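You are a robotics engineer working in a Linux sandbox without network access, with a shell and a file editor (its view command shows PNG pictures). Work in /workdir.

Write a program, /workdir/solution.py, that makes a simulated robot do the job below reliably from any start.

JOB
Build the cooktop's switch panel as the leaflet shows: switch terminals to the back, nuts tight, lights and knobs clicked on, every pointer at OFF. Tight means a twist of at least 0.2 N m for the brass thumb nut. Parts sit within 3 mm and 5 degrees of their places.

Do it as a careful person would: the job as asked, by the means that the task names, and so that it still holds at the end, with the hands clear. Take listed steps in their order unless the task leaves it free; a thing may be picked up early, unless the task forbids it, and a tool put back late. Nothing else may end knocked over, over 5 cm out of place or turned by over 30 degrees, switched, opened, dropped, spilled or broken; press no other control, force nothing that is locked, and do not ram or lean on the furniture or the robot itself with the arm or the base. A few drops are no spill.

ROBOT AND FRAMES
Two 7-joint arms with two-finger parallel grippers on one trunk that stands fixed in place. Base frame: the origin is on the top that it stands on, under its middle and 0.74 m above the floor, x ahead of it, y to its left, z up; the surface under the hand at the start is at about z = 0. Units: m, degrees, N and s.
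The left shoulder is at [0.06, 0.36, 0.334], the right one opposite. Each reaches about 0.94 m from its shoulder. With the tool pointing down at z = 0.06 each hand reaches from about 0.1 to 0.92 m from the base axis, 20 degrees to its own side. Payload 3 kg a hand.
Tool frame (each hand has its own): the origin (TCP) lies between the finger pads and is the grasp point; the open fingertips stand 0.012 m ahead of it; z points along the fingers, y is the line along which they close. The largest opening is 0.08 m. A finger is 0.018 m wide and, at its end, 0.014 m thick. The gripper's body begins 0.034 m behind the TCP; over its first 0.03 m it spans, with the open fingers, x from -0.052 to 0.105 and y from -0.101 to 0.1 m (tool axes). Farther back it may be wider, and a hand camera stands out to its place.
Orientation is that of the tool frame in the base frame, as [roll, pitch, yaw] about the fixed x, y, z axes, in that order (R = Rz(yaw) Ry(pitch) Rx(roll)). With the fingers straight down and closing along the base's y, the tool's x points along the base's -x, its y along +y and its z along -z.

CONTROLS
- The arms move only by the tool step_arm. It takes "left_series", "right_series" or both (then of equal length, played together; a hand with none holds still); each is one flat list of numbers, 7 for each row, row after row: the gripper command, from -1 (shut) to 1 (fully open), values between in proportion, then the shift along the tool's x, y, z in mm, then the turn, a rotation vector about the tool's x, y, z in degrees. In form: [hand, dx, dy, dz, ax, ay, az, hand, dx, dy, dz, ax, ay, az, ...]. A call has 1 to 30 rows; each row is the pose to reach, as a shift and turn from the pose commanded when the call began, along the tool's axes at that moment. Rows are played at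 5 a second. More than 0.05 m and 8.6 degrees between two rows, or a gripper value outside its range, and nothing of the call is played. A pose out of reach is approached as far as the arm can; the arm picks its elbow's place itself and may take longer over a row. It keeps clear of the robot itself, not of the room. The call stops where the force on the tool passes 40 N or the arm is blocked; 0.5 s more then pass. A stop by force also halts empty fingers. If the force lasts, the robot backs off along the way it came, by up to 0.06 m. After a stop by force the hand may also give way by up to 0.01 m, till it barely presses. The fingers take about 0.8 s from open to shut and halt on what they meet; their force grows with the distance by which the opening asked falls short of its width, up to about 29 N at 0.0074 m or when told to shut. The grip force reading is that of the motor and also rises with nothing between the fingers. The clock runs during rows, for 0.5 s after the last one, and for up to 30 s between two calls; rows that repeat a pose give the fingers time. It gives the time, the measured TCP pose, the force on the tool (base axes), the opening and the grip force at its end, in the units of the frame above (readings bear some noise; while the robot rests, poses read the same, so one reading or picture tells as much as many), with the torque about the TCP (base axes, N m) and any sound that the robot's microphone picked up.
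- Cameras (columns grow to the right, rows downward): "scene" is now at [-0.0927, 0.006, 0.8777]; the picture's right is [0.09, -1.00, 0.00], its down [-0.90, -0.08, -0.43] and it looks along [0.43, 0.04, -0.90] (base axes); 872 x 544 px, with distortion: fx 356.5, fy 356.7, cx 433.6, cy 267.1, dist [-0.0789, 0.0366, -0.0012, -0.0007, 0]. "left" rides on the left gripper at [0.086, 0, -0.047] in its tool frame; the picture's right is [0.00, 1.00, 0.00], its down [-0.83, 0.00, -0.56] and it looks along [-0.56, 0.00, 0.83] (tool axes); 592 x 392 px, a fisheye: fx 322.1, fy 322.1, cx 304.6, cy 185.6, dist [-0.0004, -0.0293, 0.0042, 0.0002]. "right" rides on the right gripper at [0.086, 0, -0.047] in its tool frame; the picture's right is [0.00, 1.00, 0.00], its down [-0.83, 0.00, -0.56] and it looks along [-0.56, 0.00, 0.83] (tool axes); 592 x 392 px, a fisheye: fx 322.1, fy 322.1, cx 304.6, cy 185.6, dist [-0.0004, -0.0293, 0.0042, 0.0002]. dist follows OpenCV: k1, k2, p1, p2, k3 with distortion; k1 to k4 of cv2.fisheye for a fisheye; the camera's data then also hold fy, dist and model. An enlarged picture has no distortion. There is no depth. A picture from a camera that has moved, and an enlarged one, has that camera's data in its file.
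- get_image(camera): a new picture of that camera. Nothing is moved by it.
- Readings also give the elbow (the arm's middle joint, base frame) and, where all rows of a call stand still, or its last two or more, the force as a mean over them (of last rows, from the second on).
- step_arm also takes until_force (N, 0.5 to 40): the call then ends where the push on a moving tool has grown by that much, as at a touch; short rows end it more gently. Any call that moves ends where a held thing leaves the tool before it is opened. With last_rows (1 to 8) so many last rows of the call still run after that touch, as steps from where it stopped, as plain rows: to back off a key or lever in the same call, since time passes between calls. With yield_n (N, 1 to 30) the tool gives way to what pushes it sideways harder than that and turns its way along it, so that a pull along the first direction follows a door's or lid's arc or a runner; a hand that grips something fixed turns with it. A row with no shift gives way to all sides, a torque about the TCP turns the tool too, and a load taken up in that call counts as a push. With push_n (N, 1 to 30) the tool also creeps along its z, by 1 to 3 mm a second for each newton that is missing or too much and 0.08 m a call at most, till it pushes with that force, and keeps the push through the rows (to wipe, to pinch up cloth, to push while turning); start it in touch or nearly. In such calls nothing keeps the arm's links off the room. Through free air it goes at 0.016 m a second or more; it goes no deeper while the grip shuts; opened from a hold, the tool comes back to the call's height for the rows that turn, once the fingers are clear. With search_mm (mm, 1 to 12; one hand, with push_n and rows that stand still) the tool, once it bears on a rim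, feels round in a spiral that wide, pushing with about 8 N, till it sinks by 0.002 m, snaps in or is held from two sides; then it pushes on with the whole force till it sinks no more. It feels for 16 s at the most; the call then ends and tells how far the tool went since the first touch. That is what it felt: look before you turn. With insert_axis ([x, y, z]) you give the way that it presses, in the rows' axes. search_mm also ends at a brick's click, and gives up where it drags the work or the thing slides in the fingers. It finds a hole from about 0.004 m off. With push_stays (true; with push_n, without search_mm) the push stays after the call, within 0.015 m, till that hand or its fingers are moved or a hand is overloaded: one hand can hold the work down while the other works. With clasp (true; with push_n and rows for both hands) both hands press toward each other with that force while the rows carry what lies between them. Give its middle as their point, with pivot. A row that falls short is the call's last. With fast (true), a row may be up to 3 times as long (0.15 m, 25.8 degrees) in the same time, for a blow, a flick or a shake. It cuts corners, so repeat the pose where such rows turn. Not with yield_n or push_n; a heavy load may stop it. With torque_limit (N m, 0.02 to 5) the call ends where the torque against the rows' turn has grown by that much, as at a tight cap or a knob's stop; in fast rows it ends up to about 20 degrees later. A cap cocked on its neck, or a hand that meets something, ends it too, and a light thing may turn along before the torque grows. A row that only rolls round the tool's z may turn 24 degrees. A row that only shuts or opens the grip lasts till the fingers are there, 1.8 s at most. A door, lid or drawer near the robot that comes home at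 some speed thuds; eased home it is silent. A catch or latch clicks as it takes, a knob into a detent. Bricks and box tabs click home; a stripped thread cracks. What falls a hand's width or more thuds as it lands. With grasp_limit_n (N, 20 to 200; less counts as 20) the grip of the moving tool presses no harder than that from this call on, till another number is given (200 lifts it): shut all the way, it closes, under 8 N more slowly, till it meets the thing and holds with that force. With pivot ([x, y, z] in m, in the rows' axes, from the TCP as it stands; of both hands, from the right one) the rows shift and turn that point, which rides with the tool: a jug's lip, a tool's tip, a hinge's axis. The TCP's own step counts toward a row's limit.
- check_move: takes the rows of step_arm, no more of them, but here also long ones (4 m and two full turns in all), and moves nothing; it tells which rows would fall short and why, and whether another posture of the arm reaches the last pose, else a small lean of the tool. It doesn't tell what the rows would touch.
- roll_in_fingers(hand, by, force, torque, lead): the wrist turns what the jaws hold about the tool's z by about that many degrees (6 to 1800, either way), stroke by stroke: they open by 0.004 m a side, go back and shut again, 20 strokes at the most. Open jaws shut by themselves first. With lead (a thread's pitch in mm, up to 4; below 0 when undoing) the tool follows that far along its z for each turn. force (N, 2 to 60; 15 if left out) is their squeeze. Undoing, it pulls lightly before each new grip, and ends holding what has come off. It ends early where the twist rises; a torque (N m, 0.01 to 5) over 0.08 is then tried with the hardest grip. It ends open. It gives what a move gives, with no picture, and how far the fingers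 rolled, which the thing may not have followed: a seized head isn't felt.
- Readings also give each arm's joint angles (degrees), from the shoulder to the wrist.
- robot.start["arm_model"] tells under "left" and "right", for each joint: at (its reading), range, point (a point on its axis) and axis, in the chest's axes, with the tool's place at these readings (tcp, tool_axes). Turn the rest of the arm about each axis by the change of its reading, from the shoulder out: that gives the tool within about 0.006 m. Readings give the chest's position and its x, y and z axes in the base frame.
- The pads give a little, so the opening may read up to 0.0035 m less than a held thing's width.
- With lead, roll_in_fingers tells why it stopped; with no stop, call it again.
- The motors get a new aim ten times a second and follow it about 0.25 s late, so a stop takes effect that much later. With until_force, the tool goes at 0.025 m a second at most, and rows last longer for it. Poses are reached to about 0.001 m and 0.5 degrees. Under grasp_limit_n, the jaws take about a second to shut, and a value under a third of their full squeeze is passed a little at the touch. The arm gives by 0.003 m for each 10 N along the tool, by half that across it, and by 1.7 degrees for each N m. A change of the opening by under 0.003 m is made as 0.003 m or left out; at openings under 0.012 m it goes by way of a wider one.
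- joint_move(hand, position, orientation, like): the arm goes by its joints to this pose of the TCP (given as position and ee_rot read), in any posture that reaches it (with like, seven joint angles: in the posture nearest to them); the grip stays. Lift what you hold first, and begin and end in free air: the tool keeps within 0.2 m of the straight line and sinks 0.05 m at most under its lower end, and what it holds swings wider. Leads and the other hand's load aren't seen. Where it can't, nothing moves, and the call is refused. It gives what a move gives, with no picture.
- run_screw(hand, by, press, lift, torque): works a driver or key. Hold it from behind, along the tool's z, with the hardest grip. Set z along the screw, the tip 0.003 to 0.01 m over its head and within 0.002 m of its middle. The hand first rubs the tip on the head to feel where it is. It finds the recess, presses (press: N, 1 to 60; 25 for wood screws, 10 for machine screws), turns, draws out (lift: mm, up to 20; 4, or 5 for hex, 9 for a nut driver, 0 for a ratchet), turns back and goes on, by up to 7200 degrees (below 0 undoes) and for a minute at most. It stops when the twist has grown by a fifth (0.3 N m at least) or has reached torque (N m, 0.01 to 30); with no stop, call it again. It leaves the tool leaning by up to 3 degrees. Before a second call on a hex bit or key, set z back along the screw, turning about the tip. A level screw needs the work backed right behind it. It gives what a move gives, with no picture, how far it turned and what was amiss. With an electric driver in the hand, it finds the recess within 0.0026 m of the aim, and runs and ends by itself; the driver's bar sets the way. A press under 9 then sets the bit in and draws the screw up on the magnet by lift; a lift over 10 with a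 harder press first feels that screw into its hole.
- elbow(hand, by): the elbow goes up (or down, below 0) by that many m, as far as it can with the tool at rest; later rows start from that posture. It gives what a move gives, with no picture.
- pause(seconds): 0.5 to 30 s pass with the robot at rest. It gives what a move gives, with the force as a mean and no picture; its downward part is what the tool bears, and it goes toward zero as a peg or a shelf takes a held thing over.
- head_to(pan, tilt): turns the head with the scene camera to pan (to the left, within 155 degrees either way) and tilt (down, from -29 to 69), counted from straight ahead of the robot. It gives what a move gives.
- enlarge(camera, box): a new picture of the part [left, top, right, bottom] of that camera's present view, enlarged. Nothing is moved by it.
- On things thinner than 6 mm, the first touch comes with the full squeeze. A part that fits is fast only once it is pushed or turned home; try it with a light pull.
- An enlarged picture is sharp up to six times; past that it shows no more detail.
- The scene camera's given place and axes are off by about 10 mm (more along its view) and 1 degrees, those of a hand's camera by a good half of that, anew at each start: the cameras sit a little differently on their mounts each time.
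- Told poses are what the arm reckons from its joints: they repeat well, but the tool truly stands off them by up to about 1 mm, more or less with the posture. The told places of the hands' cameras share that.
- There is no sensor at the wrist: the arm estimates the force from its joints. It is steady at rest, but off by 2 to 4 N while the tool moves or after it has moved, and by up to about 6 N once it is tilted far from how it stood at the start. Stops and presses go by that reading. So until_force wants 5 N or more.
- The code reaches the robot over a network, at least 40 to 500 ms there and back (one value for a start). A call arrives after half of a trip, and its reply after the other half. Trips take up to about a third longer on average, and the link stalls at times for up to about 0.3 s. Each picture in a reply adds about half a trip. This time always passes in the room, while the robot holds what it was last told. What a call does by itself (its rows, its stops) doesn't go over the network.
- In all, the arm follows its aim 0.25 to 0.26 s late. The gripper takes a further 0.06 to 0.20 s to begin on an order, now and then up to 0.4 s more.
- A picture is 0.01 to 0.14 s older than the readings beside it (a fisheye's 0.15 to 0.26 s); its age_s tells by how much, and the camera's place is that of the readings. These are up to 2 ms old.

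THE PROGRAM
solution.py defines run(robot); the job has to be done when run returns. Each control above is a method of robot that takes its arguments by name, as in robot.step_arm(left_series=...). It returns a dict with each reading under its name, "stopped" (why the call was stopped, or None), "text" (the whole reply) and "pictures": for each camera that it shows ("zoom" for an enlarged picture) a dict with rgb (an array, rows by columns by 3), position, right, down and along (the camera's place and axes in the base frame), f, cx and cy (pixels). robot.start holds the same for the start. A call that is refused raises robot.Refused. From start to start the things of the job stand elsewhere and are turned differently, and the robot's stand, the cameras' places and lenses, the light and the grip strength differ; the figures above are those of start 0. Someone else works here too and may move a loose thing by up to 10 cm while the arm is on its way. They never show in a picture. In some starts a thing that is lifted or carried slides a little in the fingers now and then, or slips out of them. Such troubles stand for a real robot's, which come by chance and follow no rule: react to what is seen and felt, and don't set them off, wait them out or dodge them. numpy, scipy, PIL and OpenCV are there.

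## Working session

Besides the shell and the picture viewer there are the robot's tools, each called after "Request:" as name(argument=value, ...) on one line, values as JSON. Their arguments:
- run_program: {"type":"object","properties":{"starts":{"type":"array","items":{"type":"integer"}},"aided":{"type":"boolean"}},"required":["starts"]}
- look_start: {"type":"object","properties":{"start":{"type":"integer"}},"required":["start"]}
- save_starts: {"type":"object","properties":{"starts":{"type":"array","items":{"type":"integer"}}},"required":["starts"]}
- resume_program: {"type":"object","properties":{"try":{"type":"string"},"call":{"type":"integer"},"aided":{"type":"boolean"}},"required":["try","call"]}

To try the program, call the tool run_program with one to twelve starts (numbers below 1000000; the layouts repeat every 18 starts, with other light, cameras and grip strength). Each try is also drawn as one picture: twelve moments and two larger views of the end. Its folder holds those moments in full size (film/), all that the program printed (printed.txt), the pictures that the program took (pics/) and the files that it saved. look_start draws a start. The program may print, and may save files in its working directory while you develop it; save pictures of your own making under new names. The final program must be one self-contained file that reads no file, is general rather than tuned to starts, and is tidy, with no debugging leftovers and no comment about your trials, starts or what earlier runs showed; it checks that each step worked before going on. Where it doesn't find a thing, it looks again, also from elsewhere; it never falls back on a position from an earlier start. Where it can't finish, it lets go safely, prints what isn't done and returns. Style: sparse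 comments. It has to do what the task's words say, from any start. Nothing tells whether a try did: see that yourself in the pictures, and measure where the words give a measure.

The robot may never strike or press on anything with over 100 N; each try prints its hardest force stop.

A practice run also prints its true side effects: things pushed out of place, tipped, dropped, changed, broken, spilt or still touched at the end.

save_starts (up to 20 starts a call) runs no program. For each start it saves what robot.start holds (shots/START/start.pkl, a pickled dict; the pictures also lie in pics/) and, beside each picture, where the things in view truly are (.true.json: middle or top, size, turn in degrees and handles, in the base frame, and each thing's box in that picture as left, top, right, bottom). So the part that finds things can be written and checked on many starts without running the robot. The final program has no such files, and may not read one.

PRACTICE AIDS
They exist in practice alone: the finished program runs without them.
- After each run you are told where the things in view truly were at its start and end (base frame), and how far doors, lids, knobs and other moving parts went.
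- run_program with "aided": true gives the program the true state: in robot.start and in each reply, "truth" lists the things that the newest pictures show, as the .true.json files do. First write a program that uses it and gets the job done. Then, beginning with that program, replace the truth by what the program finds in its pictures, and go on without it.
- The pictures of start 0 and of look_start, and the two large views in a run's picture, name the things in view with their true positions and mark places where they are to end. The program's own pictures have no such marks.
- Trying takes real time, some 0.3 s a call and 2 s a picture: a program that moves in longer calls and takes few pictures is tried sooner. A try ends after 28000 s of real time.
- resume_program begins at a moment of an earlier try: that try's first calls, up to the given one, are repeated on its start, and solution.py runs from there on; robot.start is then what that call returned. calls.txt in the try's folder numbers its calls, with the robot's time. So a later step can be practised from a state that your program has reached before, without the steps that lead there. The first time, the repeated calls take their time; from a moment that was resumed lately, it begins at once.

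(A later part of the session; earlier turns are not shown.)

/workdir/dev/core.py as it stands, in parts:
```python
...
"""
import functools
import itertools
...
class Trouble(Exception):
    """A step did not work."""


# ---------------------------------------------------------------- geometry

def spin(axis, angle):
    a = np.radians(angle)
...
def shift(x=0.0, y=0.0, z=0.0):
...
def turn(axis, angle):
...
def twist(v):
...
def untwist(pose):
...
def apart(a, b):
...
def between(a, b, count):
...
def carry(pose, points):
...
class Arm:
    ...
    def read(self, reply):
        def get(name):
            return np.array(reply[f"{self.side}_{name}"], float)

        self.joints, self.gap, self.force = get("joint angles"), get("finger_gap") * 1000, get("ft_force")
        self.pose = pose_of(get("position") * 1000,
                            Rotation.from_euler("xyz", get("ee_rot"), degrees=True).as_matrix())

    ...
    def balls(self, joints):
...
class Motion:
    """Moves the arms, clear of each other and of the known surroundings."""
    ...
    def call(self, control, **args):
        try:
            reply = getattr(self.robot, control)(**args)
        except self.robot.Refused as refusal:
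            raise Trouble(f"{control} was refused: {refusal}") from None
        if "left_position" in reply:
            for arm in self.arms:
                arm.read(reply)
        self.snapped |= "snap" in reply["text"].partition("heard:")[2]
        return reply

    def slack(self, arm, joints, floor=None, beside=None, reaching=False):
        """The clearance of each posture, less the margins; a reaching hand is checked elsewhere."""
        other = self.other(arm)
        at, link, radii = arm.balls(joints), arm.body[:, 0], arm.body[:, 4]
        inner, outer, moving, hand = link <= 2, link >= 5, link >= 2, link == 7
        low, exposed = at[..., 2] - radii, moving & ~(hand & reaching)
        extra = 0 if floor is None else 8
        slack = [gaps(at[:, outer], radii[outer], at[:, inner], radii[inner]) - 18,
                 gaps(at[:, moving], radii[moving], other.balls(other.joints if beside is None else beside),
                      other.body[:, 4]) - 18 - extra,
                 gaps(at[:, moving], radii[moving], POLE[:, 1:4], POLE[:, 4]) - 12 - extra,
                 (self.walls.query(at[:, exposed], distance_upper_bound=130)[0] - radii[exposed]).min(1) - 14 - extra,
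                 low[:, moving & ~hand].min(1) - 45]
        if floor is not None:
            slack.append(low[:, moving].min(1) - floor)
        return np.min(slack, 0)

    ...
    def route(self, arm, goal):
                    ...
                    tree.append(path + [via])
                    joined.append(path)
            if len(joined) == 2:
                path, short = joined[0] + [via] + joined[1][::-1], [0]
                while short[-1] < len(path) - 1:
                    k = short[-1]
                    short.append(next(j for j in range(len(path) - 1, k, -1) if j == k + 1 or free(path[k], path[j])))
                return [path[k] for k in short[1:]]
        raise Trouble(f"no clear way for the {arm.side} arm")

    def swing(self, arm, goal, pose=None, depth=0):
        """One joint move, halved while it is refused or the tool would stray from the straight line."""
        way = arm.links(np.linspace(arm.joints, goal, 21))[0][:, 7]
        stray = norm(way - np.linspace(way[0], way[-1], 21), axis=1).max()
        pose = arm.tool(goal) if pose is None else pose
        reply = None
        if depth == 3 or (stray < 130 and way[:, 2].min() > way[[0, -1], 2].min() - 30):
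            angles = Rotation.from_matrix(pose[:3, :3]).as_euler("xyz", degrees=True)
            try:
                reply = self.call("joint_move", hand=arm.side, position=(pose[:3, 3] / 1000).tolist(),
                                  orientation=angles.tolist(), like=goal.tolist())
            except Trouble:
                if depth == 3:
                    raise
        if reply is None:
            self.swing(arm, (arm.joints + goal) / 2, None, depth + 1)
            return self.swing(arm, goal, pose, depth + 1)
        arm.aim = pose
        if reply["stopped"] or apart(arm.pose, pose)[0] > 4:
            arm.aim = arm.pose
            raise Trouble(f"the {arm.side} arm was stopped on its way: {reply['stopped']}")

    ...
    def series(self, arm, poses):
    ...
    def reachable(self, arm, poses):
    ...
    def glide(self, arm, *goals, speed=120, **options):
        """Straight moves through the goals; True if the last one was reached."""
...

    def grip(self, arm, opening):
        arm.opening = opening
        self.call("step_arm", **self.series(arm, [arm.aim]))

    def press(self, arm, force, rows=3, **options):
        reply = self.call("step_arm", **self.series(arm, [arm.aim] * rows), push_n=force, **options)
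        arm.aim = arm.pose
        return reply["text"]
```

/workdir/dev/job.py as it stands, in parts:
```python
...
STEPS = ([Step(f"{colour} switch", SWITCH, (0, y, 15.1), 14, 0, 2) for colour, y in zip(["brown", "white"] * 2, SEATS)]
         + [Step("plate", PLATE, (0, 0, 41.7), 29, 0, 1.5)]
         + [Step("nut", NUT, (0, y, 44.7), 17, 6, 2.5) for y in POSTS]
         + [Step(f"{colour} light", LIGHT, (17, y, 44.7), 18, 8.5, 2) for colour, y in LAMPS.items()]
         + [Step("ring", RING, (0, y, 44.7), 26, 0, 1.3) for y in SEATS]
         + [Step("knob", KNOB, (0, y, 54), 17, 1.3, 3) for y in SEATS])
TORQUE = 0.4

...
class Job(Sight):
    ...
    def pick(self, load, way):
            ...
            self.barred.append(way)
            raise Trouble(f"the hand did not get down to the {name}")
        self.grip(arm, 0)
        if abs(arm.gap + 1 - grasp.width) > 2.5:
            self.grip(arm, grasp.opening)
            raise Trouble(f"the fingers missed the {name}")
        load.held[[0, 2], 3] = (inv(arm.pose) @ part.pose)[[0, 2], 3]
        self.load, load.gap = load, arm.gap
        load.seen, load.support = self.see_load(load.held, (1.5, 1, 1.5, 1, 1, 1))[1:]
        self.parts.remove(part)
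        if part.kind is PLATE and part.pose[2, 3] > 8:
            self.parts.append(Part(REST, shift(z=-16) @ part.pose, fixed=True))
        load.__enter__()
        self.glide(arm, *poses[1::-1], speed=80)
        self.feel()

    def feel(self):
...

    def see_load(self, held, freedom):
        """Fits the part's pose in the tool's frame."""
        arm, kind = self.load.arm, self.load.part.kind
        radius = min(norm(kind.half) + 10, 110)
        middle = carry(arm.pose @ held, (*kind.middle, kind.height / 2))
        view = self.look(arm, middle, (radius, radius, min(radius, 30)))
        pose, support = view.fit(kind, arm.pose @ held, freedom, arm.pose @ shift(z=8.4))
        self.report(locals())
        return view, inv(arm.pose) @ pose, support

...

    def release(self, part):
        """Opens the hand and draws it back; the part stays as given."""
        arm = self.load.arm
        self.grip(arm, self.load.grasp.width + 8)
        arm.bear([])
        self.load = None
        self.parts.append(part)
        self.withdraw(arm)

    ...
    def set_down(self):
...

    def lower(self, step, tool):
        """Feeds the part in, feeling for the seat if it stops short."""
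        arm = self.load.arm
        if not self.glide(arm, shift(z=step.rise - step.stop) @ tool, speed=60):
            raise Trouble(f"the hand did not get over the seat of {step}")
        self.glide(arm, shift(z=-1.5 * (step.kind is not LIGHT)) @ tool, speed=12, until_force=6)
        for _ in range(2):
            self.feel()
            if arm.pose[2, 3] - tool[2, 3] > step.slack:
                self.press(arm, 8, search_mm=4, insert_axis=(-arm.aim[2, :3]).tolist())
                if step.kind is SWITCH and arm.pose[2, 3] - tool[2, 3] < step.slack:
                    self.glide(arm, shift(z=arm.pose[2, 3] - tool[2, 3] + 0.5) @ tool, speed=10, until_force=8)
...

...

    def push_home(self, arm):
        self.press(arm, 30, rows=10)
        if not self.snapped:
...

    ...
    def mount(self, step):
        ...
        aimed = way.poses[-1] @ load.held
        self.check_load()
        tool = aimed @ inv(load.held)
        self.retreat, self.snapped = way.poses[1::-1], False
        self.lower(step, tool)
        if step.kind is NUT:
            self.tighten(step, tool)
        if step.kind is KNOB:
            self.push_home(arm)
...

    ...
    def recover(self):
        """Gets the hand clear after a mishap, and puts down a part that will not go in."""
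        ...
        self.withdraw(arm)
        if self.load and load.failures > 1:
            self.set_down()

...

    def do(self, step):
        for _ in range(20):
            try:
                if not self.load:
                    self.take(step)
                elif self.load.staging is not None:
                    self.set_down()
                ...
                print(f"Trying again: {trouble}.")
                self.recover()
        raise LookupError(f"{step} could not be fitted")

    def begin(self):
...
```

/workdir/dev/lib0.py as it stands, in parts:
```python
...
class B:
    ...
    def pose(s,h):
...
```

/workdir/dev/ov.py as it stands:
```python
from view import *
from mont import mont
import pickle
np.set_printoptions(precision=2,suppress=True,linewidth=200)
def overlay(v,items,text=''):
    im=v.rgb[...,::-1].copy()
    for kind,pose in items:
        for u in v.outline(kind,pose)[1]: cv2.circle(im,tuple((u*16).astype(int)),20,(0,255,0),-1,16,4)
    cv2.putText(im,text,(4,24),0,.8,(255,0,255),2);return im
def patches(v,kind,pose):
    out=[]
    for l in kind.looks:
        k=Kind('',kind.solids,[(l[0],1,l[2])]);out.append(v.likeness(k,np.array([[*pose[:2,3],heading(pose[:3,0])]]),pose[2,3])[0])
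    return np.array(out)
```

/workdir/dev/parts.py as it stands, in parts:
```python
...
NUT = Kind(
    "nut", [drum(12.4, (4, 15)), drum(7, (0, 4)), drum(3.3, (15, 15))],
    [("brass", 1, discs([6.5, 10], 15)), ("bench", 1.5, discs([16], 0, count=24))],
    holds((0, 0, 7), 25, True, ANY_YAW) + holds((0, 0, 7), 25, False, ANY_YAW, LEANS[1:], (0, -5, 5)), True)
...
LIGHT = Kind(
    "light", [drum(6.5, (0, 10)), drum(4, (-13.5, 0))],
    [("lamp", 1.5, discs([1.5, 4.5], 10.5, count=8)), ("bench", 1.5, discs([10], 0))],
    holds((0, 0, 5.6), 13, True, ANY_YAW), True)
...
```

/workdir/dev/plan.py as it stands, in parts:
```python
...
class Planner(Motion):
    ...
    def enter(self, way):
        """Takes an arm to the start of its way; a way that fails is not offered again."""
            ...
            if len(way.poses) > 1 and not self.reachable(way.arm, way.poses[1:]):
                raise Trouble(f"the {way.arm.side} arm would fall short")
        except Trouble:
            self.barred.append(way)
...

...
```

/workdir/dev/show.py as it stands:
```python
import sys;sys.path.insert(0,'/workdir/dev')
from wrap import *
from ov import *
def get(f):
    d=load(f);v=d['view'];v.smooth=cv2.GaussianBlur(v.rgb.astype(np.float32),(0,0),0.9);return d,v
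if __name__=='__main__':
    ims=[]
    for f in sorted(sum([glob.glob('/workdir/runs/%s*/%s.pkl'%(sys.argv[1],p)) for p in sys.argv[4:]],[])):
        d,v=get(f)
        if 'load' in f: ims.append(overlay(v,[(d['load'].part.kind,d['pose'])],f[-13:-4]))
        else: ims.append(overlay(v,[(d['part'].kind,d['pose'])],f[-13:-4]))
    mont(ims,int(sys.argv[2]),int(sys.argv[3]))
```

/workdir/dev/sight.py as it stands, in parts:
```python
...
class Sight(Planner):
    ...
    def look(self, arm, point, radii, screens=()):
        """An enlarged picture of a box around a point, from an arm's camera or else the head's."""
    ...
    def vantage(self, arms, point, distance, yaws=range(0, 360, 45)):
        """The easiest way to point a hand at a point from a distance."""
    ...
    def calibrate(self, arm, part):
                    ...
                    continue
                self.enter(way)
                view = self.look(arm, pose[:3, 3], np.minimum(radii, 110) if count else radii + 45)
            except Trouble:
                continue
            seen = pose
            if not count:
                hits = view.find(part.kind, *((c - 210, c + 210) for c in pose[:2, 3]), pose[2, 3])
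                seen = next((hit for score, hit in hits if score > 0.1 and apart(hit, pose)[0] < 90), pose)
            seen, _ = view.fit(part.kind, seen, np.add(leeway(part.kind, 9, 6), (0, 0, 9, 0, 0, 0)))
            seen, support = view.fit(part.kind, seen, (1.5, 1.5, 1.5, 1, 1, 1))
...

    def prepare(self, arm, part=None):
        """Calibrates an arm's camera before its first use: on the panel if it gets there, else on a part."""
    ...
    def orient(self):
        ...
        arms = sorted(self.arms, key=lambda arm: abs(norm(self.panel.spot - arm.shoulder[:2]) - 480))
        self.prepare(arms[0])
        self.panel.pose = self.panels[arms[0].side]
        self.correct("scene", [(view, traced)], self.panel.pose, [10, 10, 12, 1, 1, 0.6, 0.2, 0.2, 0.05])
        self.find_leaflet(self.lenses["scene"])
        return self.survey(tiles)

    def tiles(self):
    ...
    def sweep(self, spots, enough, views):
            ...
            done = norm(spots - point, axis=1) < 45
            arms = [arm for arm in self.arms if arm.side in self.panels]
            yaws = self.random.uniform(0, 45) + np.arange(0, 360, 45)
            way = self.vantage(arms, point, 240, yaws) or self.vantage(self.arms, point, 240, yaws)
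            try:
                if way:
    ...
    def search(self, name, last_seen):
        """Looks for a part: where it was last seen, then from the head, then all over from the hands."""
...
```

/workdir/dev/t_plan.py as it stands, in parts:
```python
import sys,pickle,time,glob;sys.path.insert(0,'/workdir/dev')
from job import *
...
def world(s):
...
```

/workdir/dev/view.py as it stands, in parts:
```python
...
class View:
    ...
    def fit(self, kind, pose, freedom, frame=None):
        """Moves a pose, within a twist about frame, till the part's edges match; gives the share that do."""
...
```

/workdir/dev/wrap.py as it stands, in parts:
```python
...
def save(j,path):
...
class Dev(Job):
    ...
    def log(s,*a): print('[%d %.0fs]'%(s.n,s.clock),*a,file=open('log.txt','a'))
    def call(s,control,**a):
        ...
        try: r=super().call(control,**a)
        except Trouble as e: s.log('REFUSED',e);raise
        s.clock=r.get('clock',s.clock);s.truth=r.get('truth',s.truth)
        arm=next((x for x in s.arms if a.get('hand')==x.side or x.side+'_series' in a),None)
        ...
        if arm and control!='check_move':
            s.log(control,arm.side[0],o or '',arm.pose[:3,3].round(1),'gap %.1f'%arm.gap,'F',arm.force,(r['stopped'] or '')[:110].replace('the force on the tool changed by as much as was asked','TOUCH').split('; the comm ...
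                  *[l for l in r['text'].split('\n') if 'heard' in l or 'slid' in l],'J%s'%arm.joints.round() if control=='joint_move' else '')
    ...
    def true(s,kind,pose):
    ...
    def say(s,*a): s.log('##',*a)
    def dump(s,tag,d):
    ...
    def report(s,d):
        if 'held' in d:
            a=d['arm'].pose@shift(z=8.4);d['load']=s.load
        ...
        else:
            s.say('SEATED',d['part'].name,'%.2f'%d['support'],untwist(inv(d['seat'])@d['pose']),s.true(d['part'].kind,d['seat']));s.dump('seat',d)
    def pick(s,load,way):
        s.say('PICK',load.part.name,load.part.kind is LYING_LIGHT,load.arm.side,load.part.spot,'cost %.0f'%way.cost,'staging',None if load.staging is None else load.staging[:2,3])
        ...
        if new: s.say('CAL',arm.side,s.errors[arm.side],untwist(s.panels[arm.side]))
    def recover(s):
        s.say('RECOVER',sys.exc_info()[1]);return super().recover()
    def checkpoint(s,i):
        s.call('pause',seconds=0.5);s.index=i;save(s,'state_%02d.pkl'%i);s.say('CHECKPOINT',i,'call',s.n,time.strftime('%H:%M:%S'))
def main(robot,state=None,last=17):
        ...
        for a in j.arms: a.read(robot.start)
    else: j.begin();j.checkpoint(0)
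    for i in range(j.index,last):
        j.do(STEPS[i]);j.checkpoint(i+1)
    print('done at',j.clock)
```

View /workdir/pics/t.png

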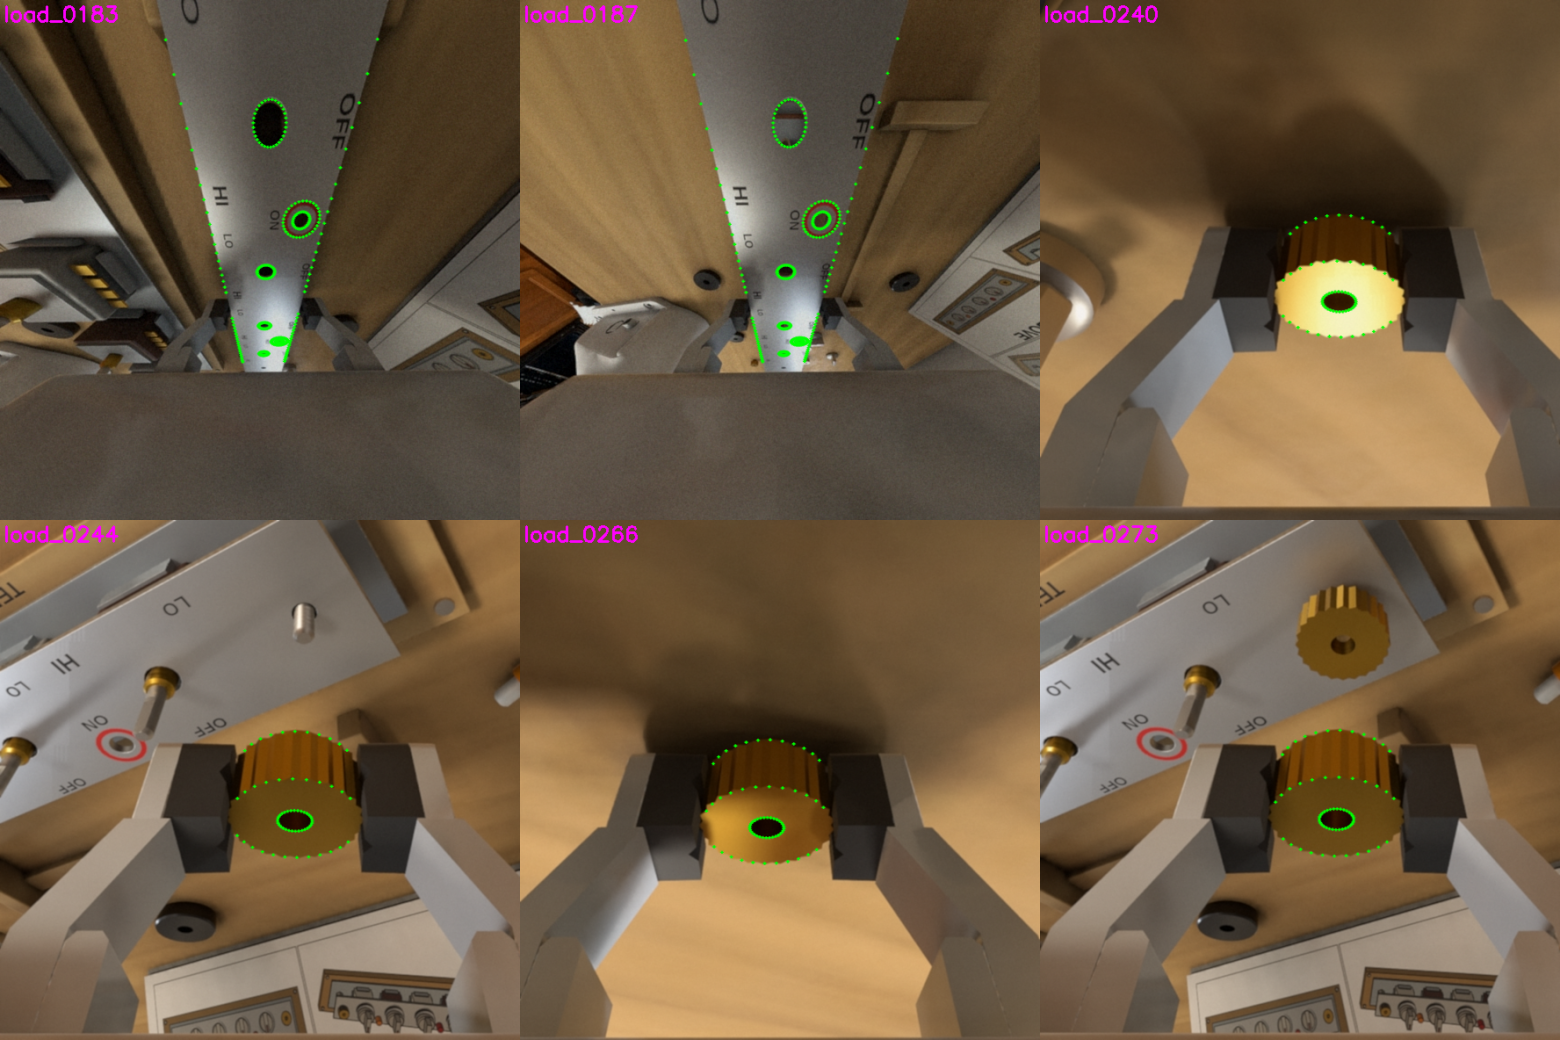

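```bash
cd /workdir; grep -n "roll_in" runs/030_start3/calls.txt | cut -c1-160; grep -n "pause" runs/030_start3/calls.txt | cut -c1-100; sed -n 33,40p runs/030_start3/calls.txt | cut -c1-200; grep -h -A3 "roll" runs/02[0-6]*/printed.txt runs/01*/printed.txt | cut -c1-250 | head -30
cat > /tmp/sl.py <<'E'
import sys;sys.path.insert(0,'/workdir/dev')
from t_plan import *
np.set_printoptions(precision=1,suppress=True)
j=world(3);L,Rr=j.arms
def rep(arm,q,beside):
    other=j.other(arm);at=arm.balls(np.array(q,float));link=arm.body[:,0];r=arm.body[:,4]
    def g(A,B,ra,rb,la,lb):
        d=norm(A[:,None]-B,axis=2)-ra[:,None]-rb;i,k=np.unravel_index(d.argmin(),d.shape);return round(d.min(),1),int(la[i]),int(lb[k])
    o,i,m=link>=5,link<=2,link>=2
    print(q,'self',g(at[o],at[i],r[o],r[i],link[o],link[i]),'other',g(at[m],other.balls(np.array(beside,float)),r[m],r,link[m],link),'pole',g(at[m],POLE[:,1:4],r[m],POLE[:,4],link[m],POLE[:,0]))
b=[-25,-12,-50,108,0,72,0]
for q in ([35,64,58,68,-54,48,-189],[36,65,59,71,-53,45,-189],[36,65,59,72,-53,44,-189],[67,53,9,70,46,28,84],[70,53,7,71,50,28,92],[70,53,7,71,51,28,93],[58,56,18,56,16,61,99]): rep(L,q,b)
for q in ([-73,39,99,159,-84,64,-57],[-72,42,97,162,-83,61,-56]): rep(L,q,b)
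E
python /tmp/sl.py
```

```text
211:211 404.4 s roll_in_fingers
212:212 468.6 s roll_in_fingers
213:213 529.7 s roll_in_fingers
214:214 598.8 s roll_in_fingers
215:215 659.3 s roll_in_fingers
216:216 725.8 s roll_in_fingers
46:46 94.5 s pause
66:66 121.3 s pause
86:86 146.8 s pause
113:113 188.7 s pause
138:138 239.8 s pause
158:158 265.4 s pause
33 67.9 s joint_move
34 72.8 s joint_move
35 73.8 s joint_move
36 74.8 s joint_move
37 75.9 s joint_move
38 81.2 s joint_move
39 83.6 s joint_move
40 85.3 s joint_move
   roll_in_fingers r [303.  187.2  62.8] F [ 0.  -0.3  0.4] gap 39.0 231.9 fingers rolled: 990.0 | strokes: 7
   off [ 0.8 -0.   2.4] [ 77.3  33.3 -10.9 116.1  11.9  30.9 118.6]
   roll_in_fingers r [303.4 187.4  60.8] F [0.1 0.4 0.2] gap 39.5 292.7 fingers rolled: 900.0 | strokes: 6
   off [1.2 0.2 0.4] [ 77.5  33.6 -11.1 116.1  12.4  30.5 118.7]
   roll_in_fingers r [304.  187.5  59.8] F [-0.1 -0.3  1.7] gap 38.2 354.4 fingers rolled: 639.0 | strokes: 6 | stopped: the twist at the wrist rose to the torque asked for
   off [ 1.8  0.3 -0.6] [ 59.9  33.3   5.9 116.1  -7.2  30.3  53.2]
   truth [([0.24, -0.295, 0.008], 20.0, 0), ([0.303, 0.187, 0.052], 153.0, 0)]
PICK nut left [ 75.6  40.3  -1.1  96.3   1.1  43.5 -56. ]
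[35, 64, 58, 68, -54, 48, -189] self (np.float64(224.0), 5, 2) other (np.float64(108.2), 7, 2) pole (np.float64(220.6), 4, 0)
[36, 65, 59, 71, -53, 45, -189] self (np.float64(223.1), 5, 2) other (np.float64(77.7), 7, 2) pole (np.float64(216.3), 4, 0)
[36, 65, 59, 72, -53, 44, -189] self (np.float64(222.7), 5, 2) other (np.float64(72.6), 7, 2) pole (np.float64(216.3), 4, 0)
[67, 53, 9, 70, 46, 28, 84] self (np.float64(223.4), 5, 2) other (np.float64(57.2), 6, 2) pole (np.float64(87.4), 4, 0)
[70, 53, 7, 71, 50, 28, 92] self (np.float64(223.1), 5, 2) other (np.float64(36.8), 6, 2) pole (np.float64(74.4), 4, 0)
[70, 53, 7, 71, 51, 28, 93] self (np.float64(223.1), 5, 2) other (np.float64(36.8), 6, 2) pole (np.float64(74.4), 4, 0)
[58, 56, 18, 56, 16, 61, 99] self (np.float64(225.4), 5, 2) other (np.float64(107.1), 7, 2) pole (np.float64(124.2), 4, 0)
[-73, 39, 99, 159, -84, 64, -57] self (np.float64(100.1), 5, 2) other (np.float64(378.2), 6, 2) pole (np.float64(286.4), 2, 0)
[-72, 42, 97, 162, -83, 61, -56] self (np.float64(93.0), 5, 2) other (np.float64(372.7), 6, 2) pole (np.float64(270.8), 7, 0)
```

```bash
cd /workdir; cat > solution.py <<'E'
import sys; sys.path.insert(0,'/workdir/dev')
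from core import *
def run(robot):
    m=Motion(robot);a=m.arms[1]
    def show(t,r): print(t,r['clock'],a.pose[:3,3].round(1),'gap %.1f'%a.gap,'grip',r['right_gripper_force'],'T',r['right_torque'],'J7',a.joints[6],r['stopped'],[l for l in r['text'].split('\n') if 'roll' in l or 'strokes' in l or 'heard' in l],[t for t in r.get('truth',[]) if 'nut' in t['name'] and t['centre'][2]>.03])
    for i in range(2):
        r=m.call('roll_in_fingers',hand='right',by=1800,lead=1,torque=0.25);show('roll',r)
        if r['stopped']: break
    a.aim=a.pose
    r=m.call('get_image',camera='right');print([t for t in r['truth'] if 'nut' in t['name']])
    a.opening=38
    if a.joints[6]>0: m.glide(a,a.aim@turn('z',-90))
    a.opening=0;r=m.call('step_arm',**m.series(a,[a.aim]*5));show('shut',r)
    for i in range(12):
        p=a.aim@turn('z',5);r=m.call('step_arm',**m.series(a,[p]*3));a.aim=p;show('turn',r)
    a.opening=40;r=m.call('step_arm',**m.series(a,[a.aim]*5));show('open',r)
    r=m.call('get_image',camera='right');print([t for t in r['truth'] if 'nut' in t['name']])
E
```

```text
(no output)
```

Request:
resume_program(try="030_start3", call=212, aided=true)

```text
start 3: the program ran to its end; ended at 547 s after 18 calls; force stops 0; side effects: none; picture: runs/031_start3/film.png
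truly, at the start (base frame, m): brown burner switch middle [0.255, 0.149, 0.026], turned 119.0 degrees; white burner switch middle [0.226, 0.25, 0.026], turned 89.0 degrees; brown burner switch middle [0.345, 0.128, 0.026], turned -90.0 degrees; white burner switch middle [0.314, 0.264, 0.026], turned -81.0 degrees; dial plate middle [0.423, -0.165, 0.018], turned -90.0 degrees; dial ring middle [0.184, -0.421, 0.005], turned 177.0 degrees; dial ring middle [0.178, -0.222, 0.005], turned -146.0 degrees; dial ring middle [0.513, -0.231, 0.005], turned 11.0 degrees; dial ring middle [0.367, -0.49, 0.005], turned -79.0 degrees; brass thumb nut middle [0.211, -0.594, 0.008], turned -153.0 degrees; brass thumb nut middle [0.381, -0.578, 0.008], turned -12.0 degrees; red pilot light middle [0.501, 0.114, 0.018], turned 66.0 degrees; orange pilot light middle [0.404, 0.036, 0.006], turned 33.0 degrees; burner knob middle [0.39, -0.425, 0.012], turned -87.0 degrees; burner knob middle [0.31, -0.553, 0.012], turned -97.0 degrees; burner knob middle [0.468, -0.384, 0.012], turned -15.0 degrees
truly, at the end (base frame, m): brown burner switch middle [0.307, -0.197, 0.041], turned -91.0 degrees; white burner switch middle [0.307, -0.263, 0.041], turned -89.0 degrees; brown burner switch middle [0.307, -0.066, 0.041], turned -90.0 degrees; white burner switch middle [0.307, -0.132, 0.041], turned -90.0 degrees; dial plate middle [0.302, -0.165, 0.043], turned -90.0 degrees; dial ring middle [0.184, -0.421, 0.005], turned 177.0 degrees; dial ring middle [0.178, -0.222, 0.005], turned -146.0 degrees; dial ring middle [0.513, -0.231, 0.005], turned 11.0 degrees; brass thumb nut middle [0.303, -0.013, 0.052], turned 72.0 degrees; red pilot light middle [0.501, 0.114, 0.018], turned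 66.0 degrees; orange pilot light middle [0.404, 0.036, 0.007], turned 33.0 degrees; burner knob middle [0.39, -0.425, 0.012], turned -87.0 degrees; burner knob middle [0.31, -0.553, 0.012], turned -97.0 degrees; burner knob middle [0.468, -0.384, 0.012], turned -15.0 degrees; plate rest middle [0.423, -0.165, 0.008], turned -90.0 degrees; lamp holder middle [0.493, 0.094, 0.01], turned -114.0 degrees
03.1 -12.6  60. ] gap 24.5 grip 42.9 T [-0.06, -0.32, 0.26] J7 -15.9 None [] [{'name': 'brass thumb nut', 'centre': [0.303, -0.013, 0.052], 'size': [0.026, 0.026, 0.015], 'yaw': 73.0, 'tilt': 0, 'foot_top_z': [0.044, 0.059]}]
turn 536.5 [303.2 -12.6  60. ] gap 24.5 grip 43.5 T [0.08, -0.01, 0.26] J7 -11.6 None [] [{'name': 'brass thumb nut', 'centre': [0.303, -0.013, 0.052], 'size': [0.026, 0.026, 0.015], 'yaw': 73.0, 'tilt': 0, 'foot_top_z': [0.044, 0.059]}]
turn 537.6 [303.2 -12.5  60. ] gap 24.1 grip 43.0 T [0.07, 0.12, 0.13] J7 -6.9 None [] [{'name': 'brass thumb nut', 'centre': [0.303, -0.013, 0.052], 'size': [0.026, 0.026, 0.015], 'yaw': 73.0, 'tilt': 0, 'foot_top_z': [0.044, 0.059]}]
turn 538.8 [303.1 -12.7  60. ] gap 24.1 grip 42.6 T [0.17, -0.09, 0.33] J7 -2.7 None [] [{'name': 'brass thumb nut', 'centre': [0.303, -0.013, 0.052], 'size': [0.026, 0.026, 0.015], 'yaw': 73.0, 'tilt': 0, 'foot_top_z': [0.044, 0.059]}]
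turn 540.0 [303.1 -12.8  60.1] gap 24.1 grip 43.0 T [0.09, -0.14, 0.31] J7 1.1 None [] [{'name': 'brass thumb nut', 'centre': [0.303, -0.013, 0.052], 'size': [0.026, 0.026, 0.015], 'yaw': 72.0, 'tilt': 0, 'foot_top_z': [0.044, 0.059]}]
turn 541.2 [303.1 -12.8  60. ] gap 24.5 grip 42.7 T [0.23, 0.23, 0.36] J7 5.9 None [] [{'name': 'brass thumb nut', 'centre': [0.303, -0.013, 0.052], 'size': [0.026, 0.026, 0.015], 'yaw': 72.0, 'tilt': 0, 'foot_top_z': [0.044, 0.059]}]
turn 542.4 [303.1 -12.8  60. ] gap 24.5 grip 42.5 T [0.43, 0.31, 0.3] J7 10.4 None [] [{'name': 'brass thumb nut', 'centre': [0.303, -0.013, 0.052], 'size': [0.026, 0.026, 0.015], 'yaw': 72.0, 'tilt': 0, 'foot_top_z': [0.044, 0.059]}]
turn 543.6 [303.1 -12.8  60.1] gap 24.5 grip 42.7 T [0.32, 0.06, 0.15] J7 14.4 None [] [{'name': 'brass thumb nut', 'centre': [0.303, -0.013, 0.052], 'size': [0.026, 0.026, 0.015], 'yaw': 72.0, 'tilt': 0, 'foot_top_z': [0.044, 0.059]}]
turn 544.7 [303.  -12.8  60.1] gap 24.1 grip 42.9 T [-0.12, -0.07, 0.02] J7 19.2 None [] [{'name': 'brass thumb nut', 'centre': [0.303, -0.013, 0.052], 'size': [0.026, 0.026, 0.015], 'yaw': 72.0, 'tilt': 0, 'foot_top_z': [0.044, 0.059]}]
open 546.5 [303.1 -12.8  60. ] gap 40.3 grip 0.1 T [0.05, 0.1, 0.03] J7 19.2 None [] [{'name': 'brass thumb nut', 'centre': [0.303, -0.013, 0.052], 'size': [0.026, 0.026, 0.015], 'yaw': 72.0, 'tilt': 0, 'foot_top_z': [0.044, 0.059]}]
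[{'name': 'brass thumb nut', 'centre': [0.303, -0.013, 0.052], 'size': [0.026, 0.026, 0.015], 'yaw': 72.0, 'tilt': 0, 'foot_top_z': [0.044, 0.059]}]
```

```bash
cd /workdir; cut -c1-230 runs/031_start3/printed.txt | head -8 | sed "s/'name': 'brass thumb nut', //g; s/'size[^]]*\],//g"
```

```text
roll 525.4 [302.7 -12.9  60. ] gap 38.1 grip 0.0 T [0.07, -0.13, 0.08] J7 43.6 the twist at the wrist rose to the torque asked for ['fingers rolled: 620.0', 'strokes: 6'] [{'centre': [0.303, -0.013, 0.05
[{'centre': [0.303, -0.013, 0.052],  'yaw': 80.0, 'tilt': 0, 'foot_top_z': [0.044, 0.059]}]
shut 530.5 [303.  -12.9  60. ] gap 24.1 grip 43.1 T [0.12, -0.18, 0.05] J7 -33.4 None [] [{'centre': [0.303, -0.013, 0.052],  'yaw': 80.0, 'tilt': 0, 'foot_top_z': [0.044, 0
turn 531.7 [303.1 -12.8  60. ] gap 24.1 grip 43.4 T [0.01, -0.12, 0.38] J7 -29.5 None [] [{'centre': [0.303, -0.013, 0.052],  'yaw': 77.0, 'tilt': 0, 'foot_top_z': [0.044, 0
turn 532.9 [303.1 -12.9  60. ] gap 24.1 grip 42.8 T [0.16, 0.05, 0.48] J7 -25.1 None [] [{'centre': [0.303, -0.013, 0.052],  'yaw': 73.0, 'tilt': 0, 'foot_top_z': [0.044, 0.
turn 534.1 [303.1 -12.6  60. ] gap 24.5 grip 43.4 T [0.09, 0.17, 0.3] J7 -20.4 None [] [{'centre': [0.303, -0.013, 0.052],  'yaw': 73.0, 'tilt': 0, 'foot_top_z': [0.044, 0.0
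turn 535.3 [303.1 -12.6  60. ] gap 24.5 grip 42.9 T [-0.06, -0.32, 0.26] J7 -15.9 None [] [{'centre': [0.303, -0.013, 0.052],  'yaw': 73.0, 'tilt': 0, 'foot_top_z': [0.044, 
turn 536.5 [303.2 -12.6  60. ] gap 24.5 grip 43.5 T [0.08, -0.01, 0.26] J7 -11.6 None [] [{'centre': [0.303, -0.013, 0.052],  'yaw': 73.0, 'tilt': 0, 'foot_top_z': [0.044, 0
```

```bash
cd /workdir; cat > /tmp/f.py <<'E'
import sys;sys.path.insert(0,'/workdir/dev')
from show import *
for run,a,b in (('030_start3',240,244),('030_start3',266,273),('030_start3',159,165),('030_start3',99,103),('030_start1',136,141),('030_start1',136,149)):
    d0,_=get('runs/%s/load_%04d.pkl'%(run,a));held=d0['held']
    for n in (a,b):
        d,v=get('runs/%s/load_%04d.pkl'%(run,n));T=d['arm'].pose;P=T@shift(z=8.4)
        out=[]
        for fr in ((6,.6,8,.5,10,1),(6,.6,8,0,0,0),(0,.6,8,0,0,0)):
            p,su=v.fit(d['kind'],T@held,fr,P);out.append('%s %.2f'%(untwist(inv(P)@p@inv(T@held)@P)[[0,1,2,4]],su))
        print(n,*out,sep=' | ')
E
python /tmp/f.py
```

```text
240 | [-2.54  0.44  1.14 -1.54] 0.97 | [-1.2   0.43  0.41  0.  ] 0.89 | [-0.    0.45 -0.32  0.  ] 0.85
244 | [-4.12  0.36  1.45 -1.23] 0.95 | [-2.99  0.35  0.82  0.  ] 0.89 | [ 0.    0.41 -1.    0.  ] 0.80
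266 | [-2.15  0.26  1.28 -1.11] 0.96 | [-1.48  0.28  0.93  0.  ] 0.91 | [-0.    0.32  0.01  0.  ] 0.84
273 | [-3.86  0.29  1.7  -1.43] 0.97 | [-2.67  0.33  1.05 -0.  ] 0.90 | [ 0.    0.34 -0.59 -0.  ] 0.78
159 | [-0.33 -0.65 -0.77 -4.21] 0.70 | [-1.21 -0.61  0.43  0.  ] 0.61 | [-0.   -0.61  0.17  0.  ] 0.66
165 | [-0.95  0.22 -0.95 -3.91] 0.73 | [-1.86  0.22  0.21  0.  ] 0.64 | [ 0.    0.16 -0.26  0.  ] 0.68
99 | [-1.15 -0.19 -0.5   3.31] 0.68 | [-1.58 -0.18  0.56 -0.  ] 0.60 | [-0.   -0.06 -0.11 -0.  ] 0.51
103 | [-1.7  -0.49 -0.12  2.06] 0.68 | [-1.9  -0.47  0.38 -0.  ] 0.66 | [-0.   -0.42 -1.51 -0.  ] 0.41
136 | [ 0.04  0.44  0.22 -0.06] 0.76 | [ 0.03  0.43  0.24 -0.  ] 0.76 | [ 0.    0.43  0.25 -0.  ] 0.76
141 | [ 0.3   0.18  7.41 -0.86] 0.67 | [ 0.37  0.24  7.31 -0.  ] 0.69 | [ 0.    0.22  7.9  -0.  ] 0.67
136 | [ 0.04  0.44  0.22 -0.06] 0.76 | [ 0.03  0.43  0.24 -0.  ] 0.76 | [ 0.    0.43  0.25 -0.  ] 0.76
149 | [ 0.53 -0.52  6.96  0.49] 0.73 | [ 0.51 -0.45  6.9  -0.  ] 0.72 | [ 0.   -0.48  7.33 -0.  ] 0.72
```

```bash
cd /workdir
python - <<'E'
def sub(f,a,b):
    s=open(f).read();assert a in s,(f,a);open(f,'w').write(s.replace(a,b,1))
sub('dev/core.py','''    """A step did not work."""
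''','''    """A step did not work."""


class Refusal(Trouble):
    """A move cannot be made."""
''')
sub('dev/core.py','raise Trouble(f"{control} was refused','raise Refusal(f"{control} was refused')
sub('dev/core.py','raise Trouble(f"no clear way','raise Refusal(f"no clear way')
sub('dev/core.py','''            except Trouble:
                if depth == 3:''','''            except Refusal:
                if depth == 3:''')
sub('dev/core.py','''            except Trouble:
                if attempt == 2:''','''            except Refusal:
                if attempt == 2:''')
sub('dev/core.py','''        self.snapped |= ''','''        if "left the tool" in str(reply.get("stopped")):
            for arm in self.arms:
                arm.aim = arm.pose
            raise Trouble("a part slipped out of the fingers")
        self.snapped |= ''')
sub('dev/core.py','''        self.joints, self.gap, self.force = get("joint angles"), get("finger_gap") * 1000, get("ft_force")''',
'''        self.joints, self.gap, self.torque = get("joint angles"), get("finger_gap") * 1000, get("torque")''')
sub('dev/core.py','''other.body[:, 4]) - 18 - extra,''','''other.body[:, 4]) - (18 if reaching else 50) - extra,''')
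sub('dev/core.py','''    def grip(self, arm, opening):
        arm.opening = opening
        self.call("step_arm", **self.series(arm, [arm.aim]))
''','''    def grip(self, arm, opening):
        arm.opening = opening
        self.call("step_arm", **self.series(arm, [arm.aim]))

    def wrench(self, arm, angle):
        """Turns the tool about its axis, and gives the torque against that."""
        goal = arm.aim @ turn("z", angle)
        self.call("step_arm", **self.series(arm, [goal] * 3))
        arm.aim = goal
        return -arm.torque @ arm.pose[:3, 2]
''')
sub('dev/plan.py','''                raise Trouble(f"the {way.arm.side} arm would fall short")
        except Trouble:''','''                raise Refusal(f"the {way.arm.side} arm would fall short")
        except Refusal:''')
sub('dev/sight.py','''        self.prepare(arms[0])
        self.panel.pose = self.panels[arms[0].side]
''','''        self.prepare(arms[0])
        self.panel.pose = self.panels[arms[0].side]
        if norm(self.panel.spot - arms[1].shoulder[:2]) < 780:
            with contextlib.suppress(Trouble):
                self.prepare(arms[1])
''')
sub('dev/core.py','import functools','import contextlib\nimport functools')
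sub('dev/sight.py','''            arms = [arm for arm in self.arms if arm.side in self.panels]
            yaws = self.random.uniform(0, 45) + np.arange(0, 360, 45)
            way = self.vantage(arms, point, 240, yaws) or self.vantage(self.arms, point, 240, yaws)
''','''            way = self.vantage(self.arms, point, 240, self.random.uniform(0, 45) + np.arange(0, 360, 45))
''')
sub('dev/wrap.py',"'F',arm.force,","'F',np.array(r[arm.side+'_ft_force']),'Tz',arm.torque[2],")
sub('dev/wrap.py',"except Trouble as e: s.log('REFUSED',e);raise","except Trouble as e:\n            s.n-=isinstance(e,Refusal);s.log('REFUSED' if isinstance(e,Refusal) else 'DROP',e,a.get('position') and np.array(a['position'])*1000,a.get('like') and np.round(a['like']),[x.pose[:3,3] for x in s.arms]);raise")

s=open('dev/job.py').read()
a=s.index('    def see_load');b=s.index('    def release')
s=s[:a]+'''    def see_load(self):
        arm, kind = self.load.arm, self.load.part.kind
        radius = min(norm(kind.half) + 12, 110)
        middle = carry(arm.pose @ self.load.held, (*kind.middle, kind.height / 2))
        return self.look(arm, middle, (radius, radius, min(radius, 30)))

    def check_load(self):
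        """Measures how the part has slid in the fingers since the last look; gives distance and angle."""
        self.feel()
        load, tool, view = self.load, self.load.arm.pose, self.see_load()
        pads = tool @ shift(z=8.4)
        fits = [view.fit(load.part.kind, tool @ load.seen, freedom, pads)
                for freedom in ((1, 0.6, 1, 0, 0, 0), (6, 0.6, 10, 0, 0, 0), (6, 0.6, 10, 0, 20, 0))]
        pose, support = fits[np.argmax([support - 0.06 * i for i, (_, support) in enumerate(fits)])]
        slide = twist(untwist(inv(tool) @ pose @ inv(load.seen)) * [1, 0, 1, 1, 1, 1])
        self.report(locals())
        if support < 0.6 * load.support:
            load.failures += 2
            raise Trouble(f"the {load.part.name} sits askew in the fingers")
        moved = apart(load.held, slide @ load.held)
        if max(moved) > 0.8:
            load.held, load.seen = slide @ load.held, slide @ load.seen
        return moved

    def report(self, a): pass

'''+s[b:]
s=s.replace('''        load.seen, load.support = self.see_load(load.held, (1.5, 1, 1.5, 1, 1, 1))[1:]
''','''        view = self.see_load()
        pose, load.support = view.fit(part.kind, part.pose, (3, 1, 2, 1, 2, 1), arm.pose @ shift(z=8.4))
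        load.seen = inv(arm.pose) @ pose
        self.report(locals())
''')
s=s.replace('''        self.enter(way)
        self.feel()
        self.retreat = way.poses[1::-1]
        self.glide(load.arm, way.poses[1])
        self.glide(load.arm, shift(z=-0.5) @ way.poses[2], speed=20, until_force=5)
''','''        self.enter(way)
        with contextlib.suppress(Trouble):
            self.check_load()
        self.feel()
        self.retreat = way.poses[1::-1]
        tool = pose @ inv(load.held)
        self.glide(load.arm, shift(z=25) @ tool)
        self.glide(load.arm, shift(z=-0.5) @ tool, speed=20, until_force=5)
''')
a=s.index('    def lower');b=s.index('    def push_home')
s=s[:a]+'''    def lower(self, step, goal):
        """Feeds the part in, feeling for the seat if it stops short."""
        load, arm = self.load, self.load.arm

        def short():
            return (arm.pose @ load.held)[2, 3] - goal[2, 3] > step.slack

        tool = goal @ inv(load.held)
        if not self.glide(arm, shift(z=step.rise - step.stop) @ tool, speed=60):
            raise Trouble(f"the hand did not get over the seat of {step}")
        self.glide(arm, shift(z=0 if step.kind is LIGHT else -1.5) @ tool, speed=12, until_force=6)
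        if short() and max(self.check_load()) > 2.5 and short():
            raise Trouble(f"{step} slid on its way in")
        for _ in range(2):
            if short():
                self.press(arm, 8, search_mm=4, insert_axis=(-arm.aim[2, :3]).tolist())
                self.feel()
        if short():
            raise Trouble(f"{step} did not go in")

    def twist_home(self, arm):
        """Turns a seated nut on by small steps; gives the highest torque that it took."""
        if self.reachable(arm, between(arm.aim, arm.aim @ turn("z", -32), 4)):
            self.glide(arm, arm.aim @ turn("z", -32))
        idle = self.wrench(arm, 4)
        self.grip(arm, 0)
        torques = [0]
        while len(torques) < 11 and max(torques) < TORQUE:
            torques.append(self.wrench(arm, 2.5) - idle)
        self.grip(arm, 38)
        return max(torques)

    def tighten(self, step, seat):
        """Runs the nut down the stud and makes it tight."""
        load, arm = self.load, self.load.arm
        slid = (arm.pose @ load.held - arm.pose @ inv(load.grasp.pose))[2, 3]
        if abs(slid) > 1.5:
            self.grip(arm, 36)
            self.glide(arm, shift(z=slid) @ arm.aim, speed=15, until_force=6)
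        for _ in range(8):
            reply = self.call("roll_in_fingers", hand=arm.side, by=1800, lead=1, torque=0.15)
            arm.aim, arm.opening = arm.pose, arm.gap
            height = (arm.pose @ inv(load.grasp.pose) - seat)[2, 3]
            if reply["stopped"] and height > 2.5:
                self.call("roll_in_fingers", hand=arm.side, by=-120, lead=-1, force=30)
                arm.aim = arm.pose
            elif (reply["stopped"] or height < -1) and self.twist_home(arm) > 0.8 * TORQUE:
                return
            if height < -1:
                self.glide(arm, shift(z=2) @ arm.aim)
        raise Trouble(f"{step} did not get tight")

'''+s[b:]
s=s.replace('TORQUE = 0.4','TORQUE = 0.33')
s=s.replace('''        self.check_load()
        tool = aimed @ inv(load.held)
        self.retreat, self.snapped = way.poses[1::-1], False
        self.lower(step, tool)
        if step.kind is NUT:
            self.tighten(step, tool)
''','''        if self.check_load()[1] > 3:
            raise Trouble(f"{step} has turned in the fingers")
        self.retreat, self.snapped = way.poses[1::-1], False
        self.lower(step, aimed)
        if step.kind is NUT:
            self.tighten(step, self.panels[arm.side] @ step.seat)
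''')
s=s.replace("if self.load and load.failures > 1:\n            self.set_down()","")
s=s.replace("elif self.load.staging is not None:","elif self.load.staging is not None or self.load.failures > 2:")
s=s.replace('''                self.recover()
''','''                with contextlib.suppress(Trouble):
                    self.recover()
''')
s=s.replace('''    def do(self, step):
''','''    def do(self, step):
        self.barred = []
''')
open('dev/job.py','w').write(s)
s=open('dev/wrap.py').read()
a=s.index("        if 'held' in d:");b=s.index("        else:\n            s.say('SEATED'")
s=s[:a]+'''        if 'load' in d:
            a=s.load.arm.pose@shift(z=8.4);k=s.load.part.kind;ref=s.load.arm.pose@(s.load.seen if 'fits' in d else s.load.held)
            s.say('LOAD' if 'fits' in d else 'GRASPED',s.load.part.name,*['%.2f %s'%(su,untwist(inv(a)@p@inv(ref)@a)[[0,1,2,4]].round(1)) for p,su in d.get('fits',[(d['pose'],s.load.support)])],s.true(k,s.load.arm.pose@s.load.held))
            s.dump('load',{k:d[k] for k in('load','view','pose')})
'''+s[b:]
s=s.replace("""    else: j.begin();j.checkpoint(0)
    for i in range(j.index,last):
        j.do(STEPS[i]);j.checkpoint(i+1)
""","""    else: j.begin();j.checkpoint(0)
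    try:
        for i in range(j.index,last):
            j.do(STEPS[i]);j.checkpoint(i+1)
    except Exception as e: j.say(traceback.format_exc());print('FAILED',repr(e))
""").replace("    def recover(s):\n","    def recover(s):\n        s.troubles+=1\n        if s.troubles>14: raise LookupError('too many troubles')\n").replace("k=0\n","k=0;troubles=0\n")
s=s.replace("    def checkpoint","""    def search(s,name,last):
        s.say('SEARCH',name,last);s.checkpoint(s.index,'lost%d'%s.n);r=super().search(name,last);return r
    def sweep(s,spots,enough,views): return super().sweep(spots,enough,min(views,6))
    def checkpoint""").replace("def checkpoint(s,i):","def checkpoint(s,i,tag=None):").replace("save(s,'state_%02d.pkl'%i)","save(s,'state_%s.pkl'%(tag or '%02d'%i))")
open('dev/wrap.py','w').write(s)
E
cat > solution.py <<'E'
import sys; sys.path.insert(0,'/workdir/dev')
import wrap
def run(robot): wrap.main(robot)
E
python -c "import sys;sys.path.insert(0,'dev');import wrap"
```

```text
(no output)
```

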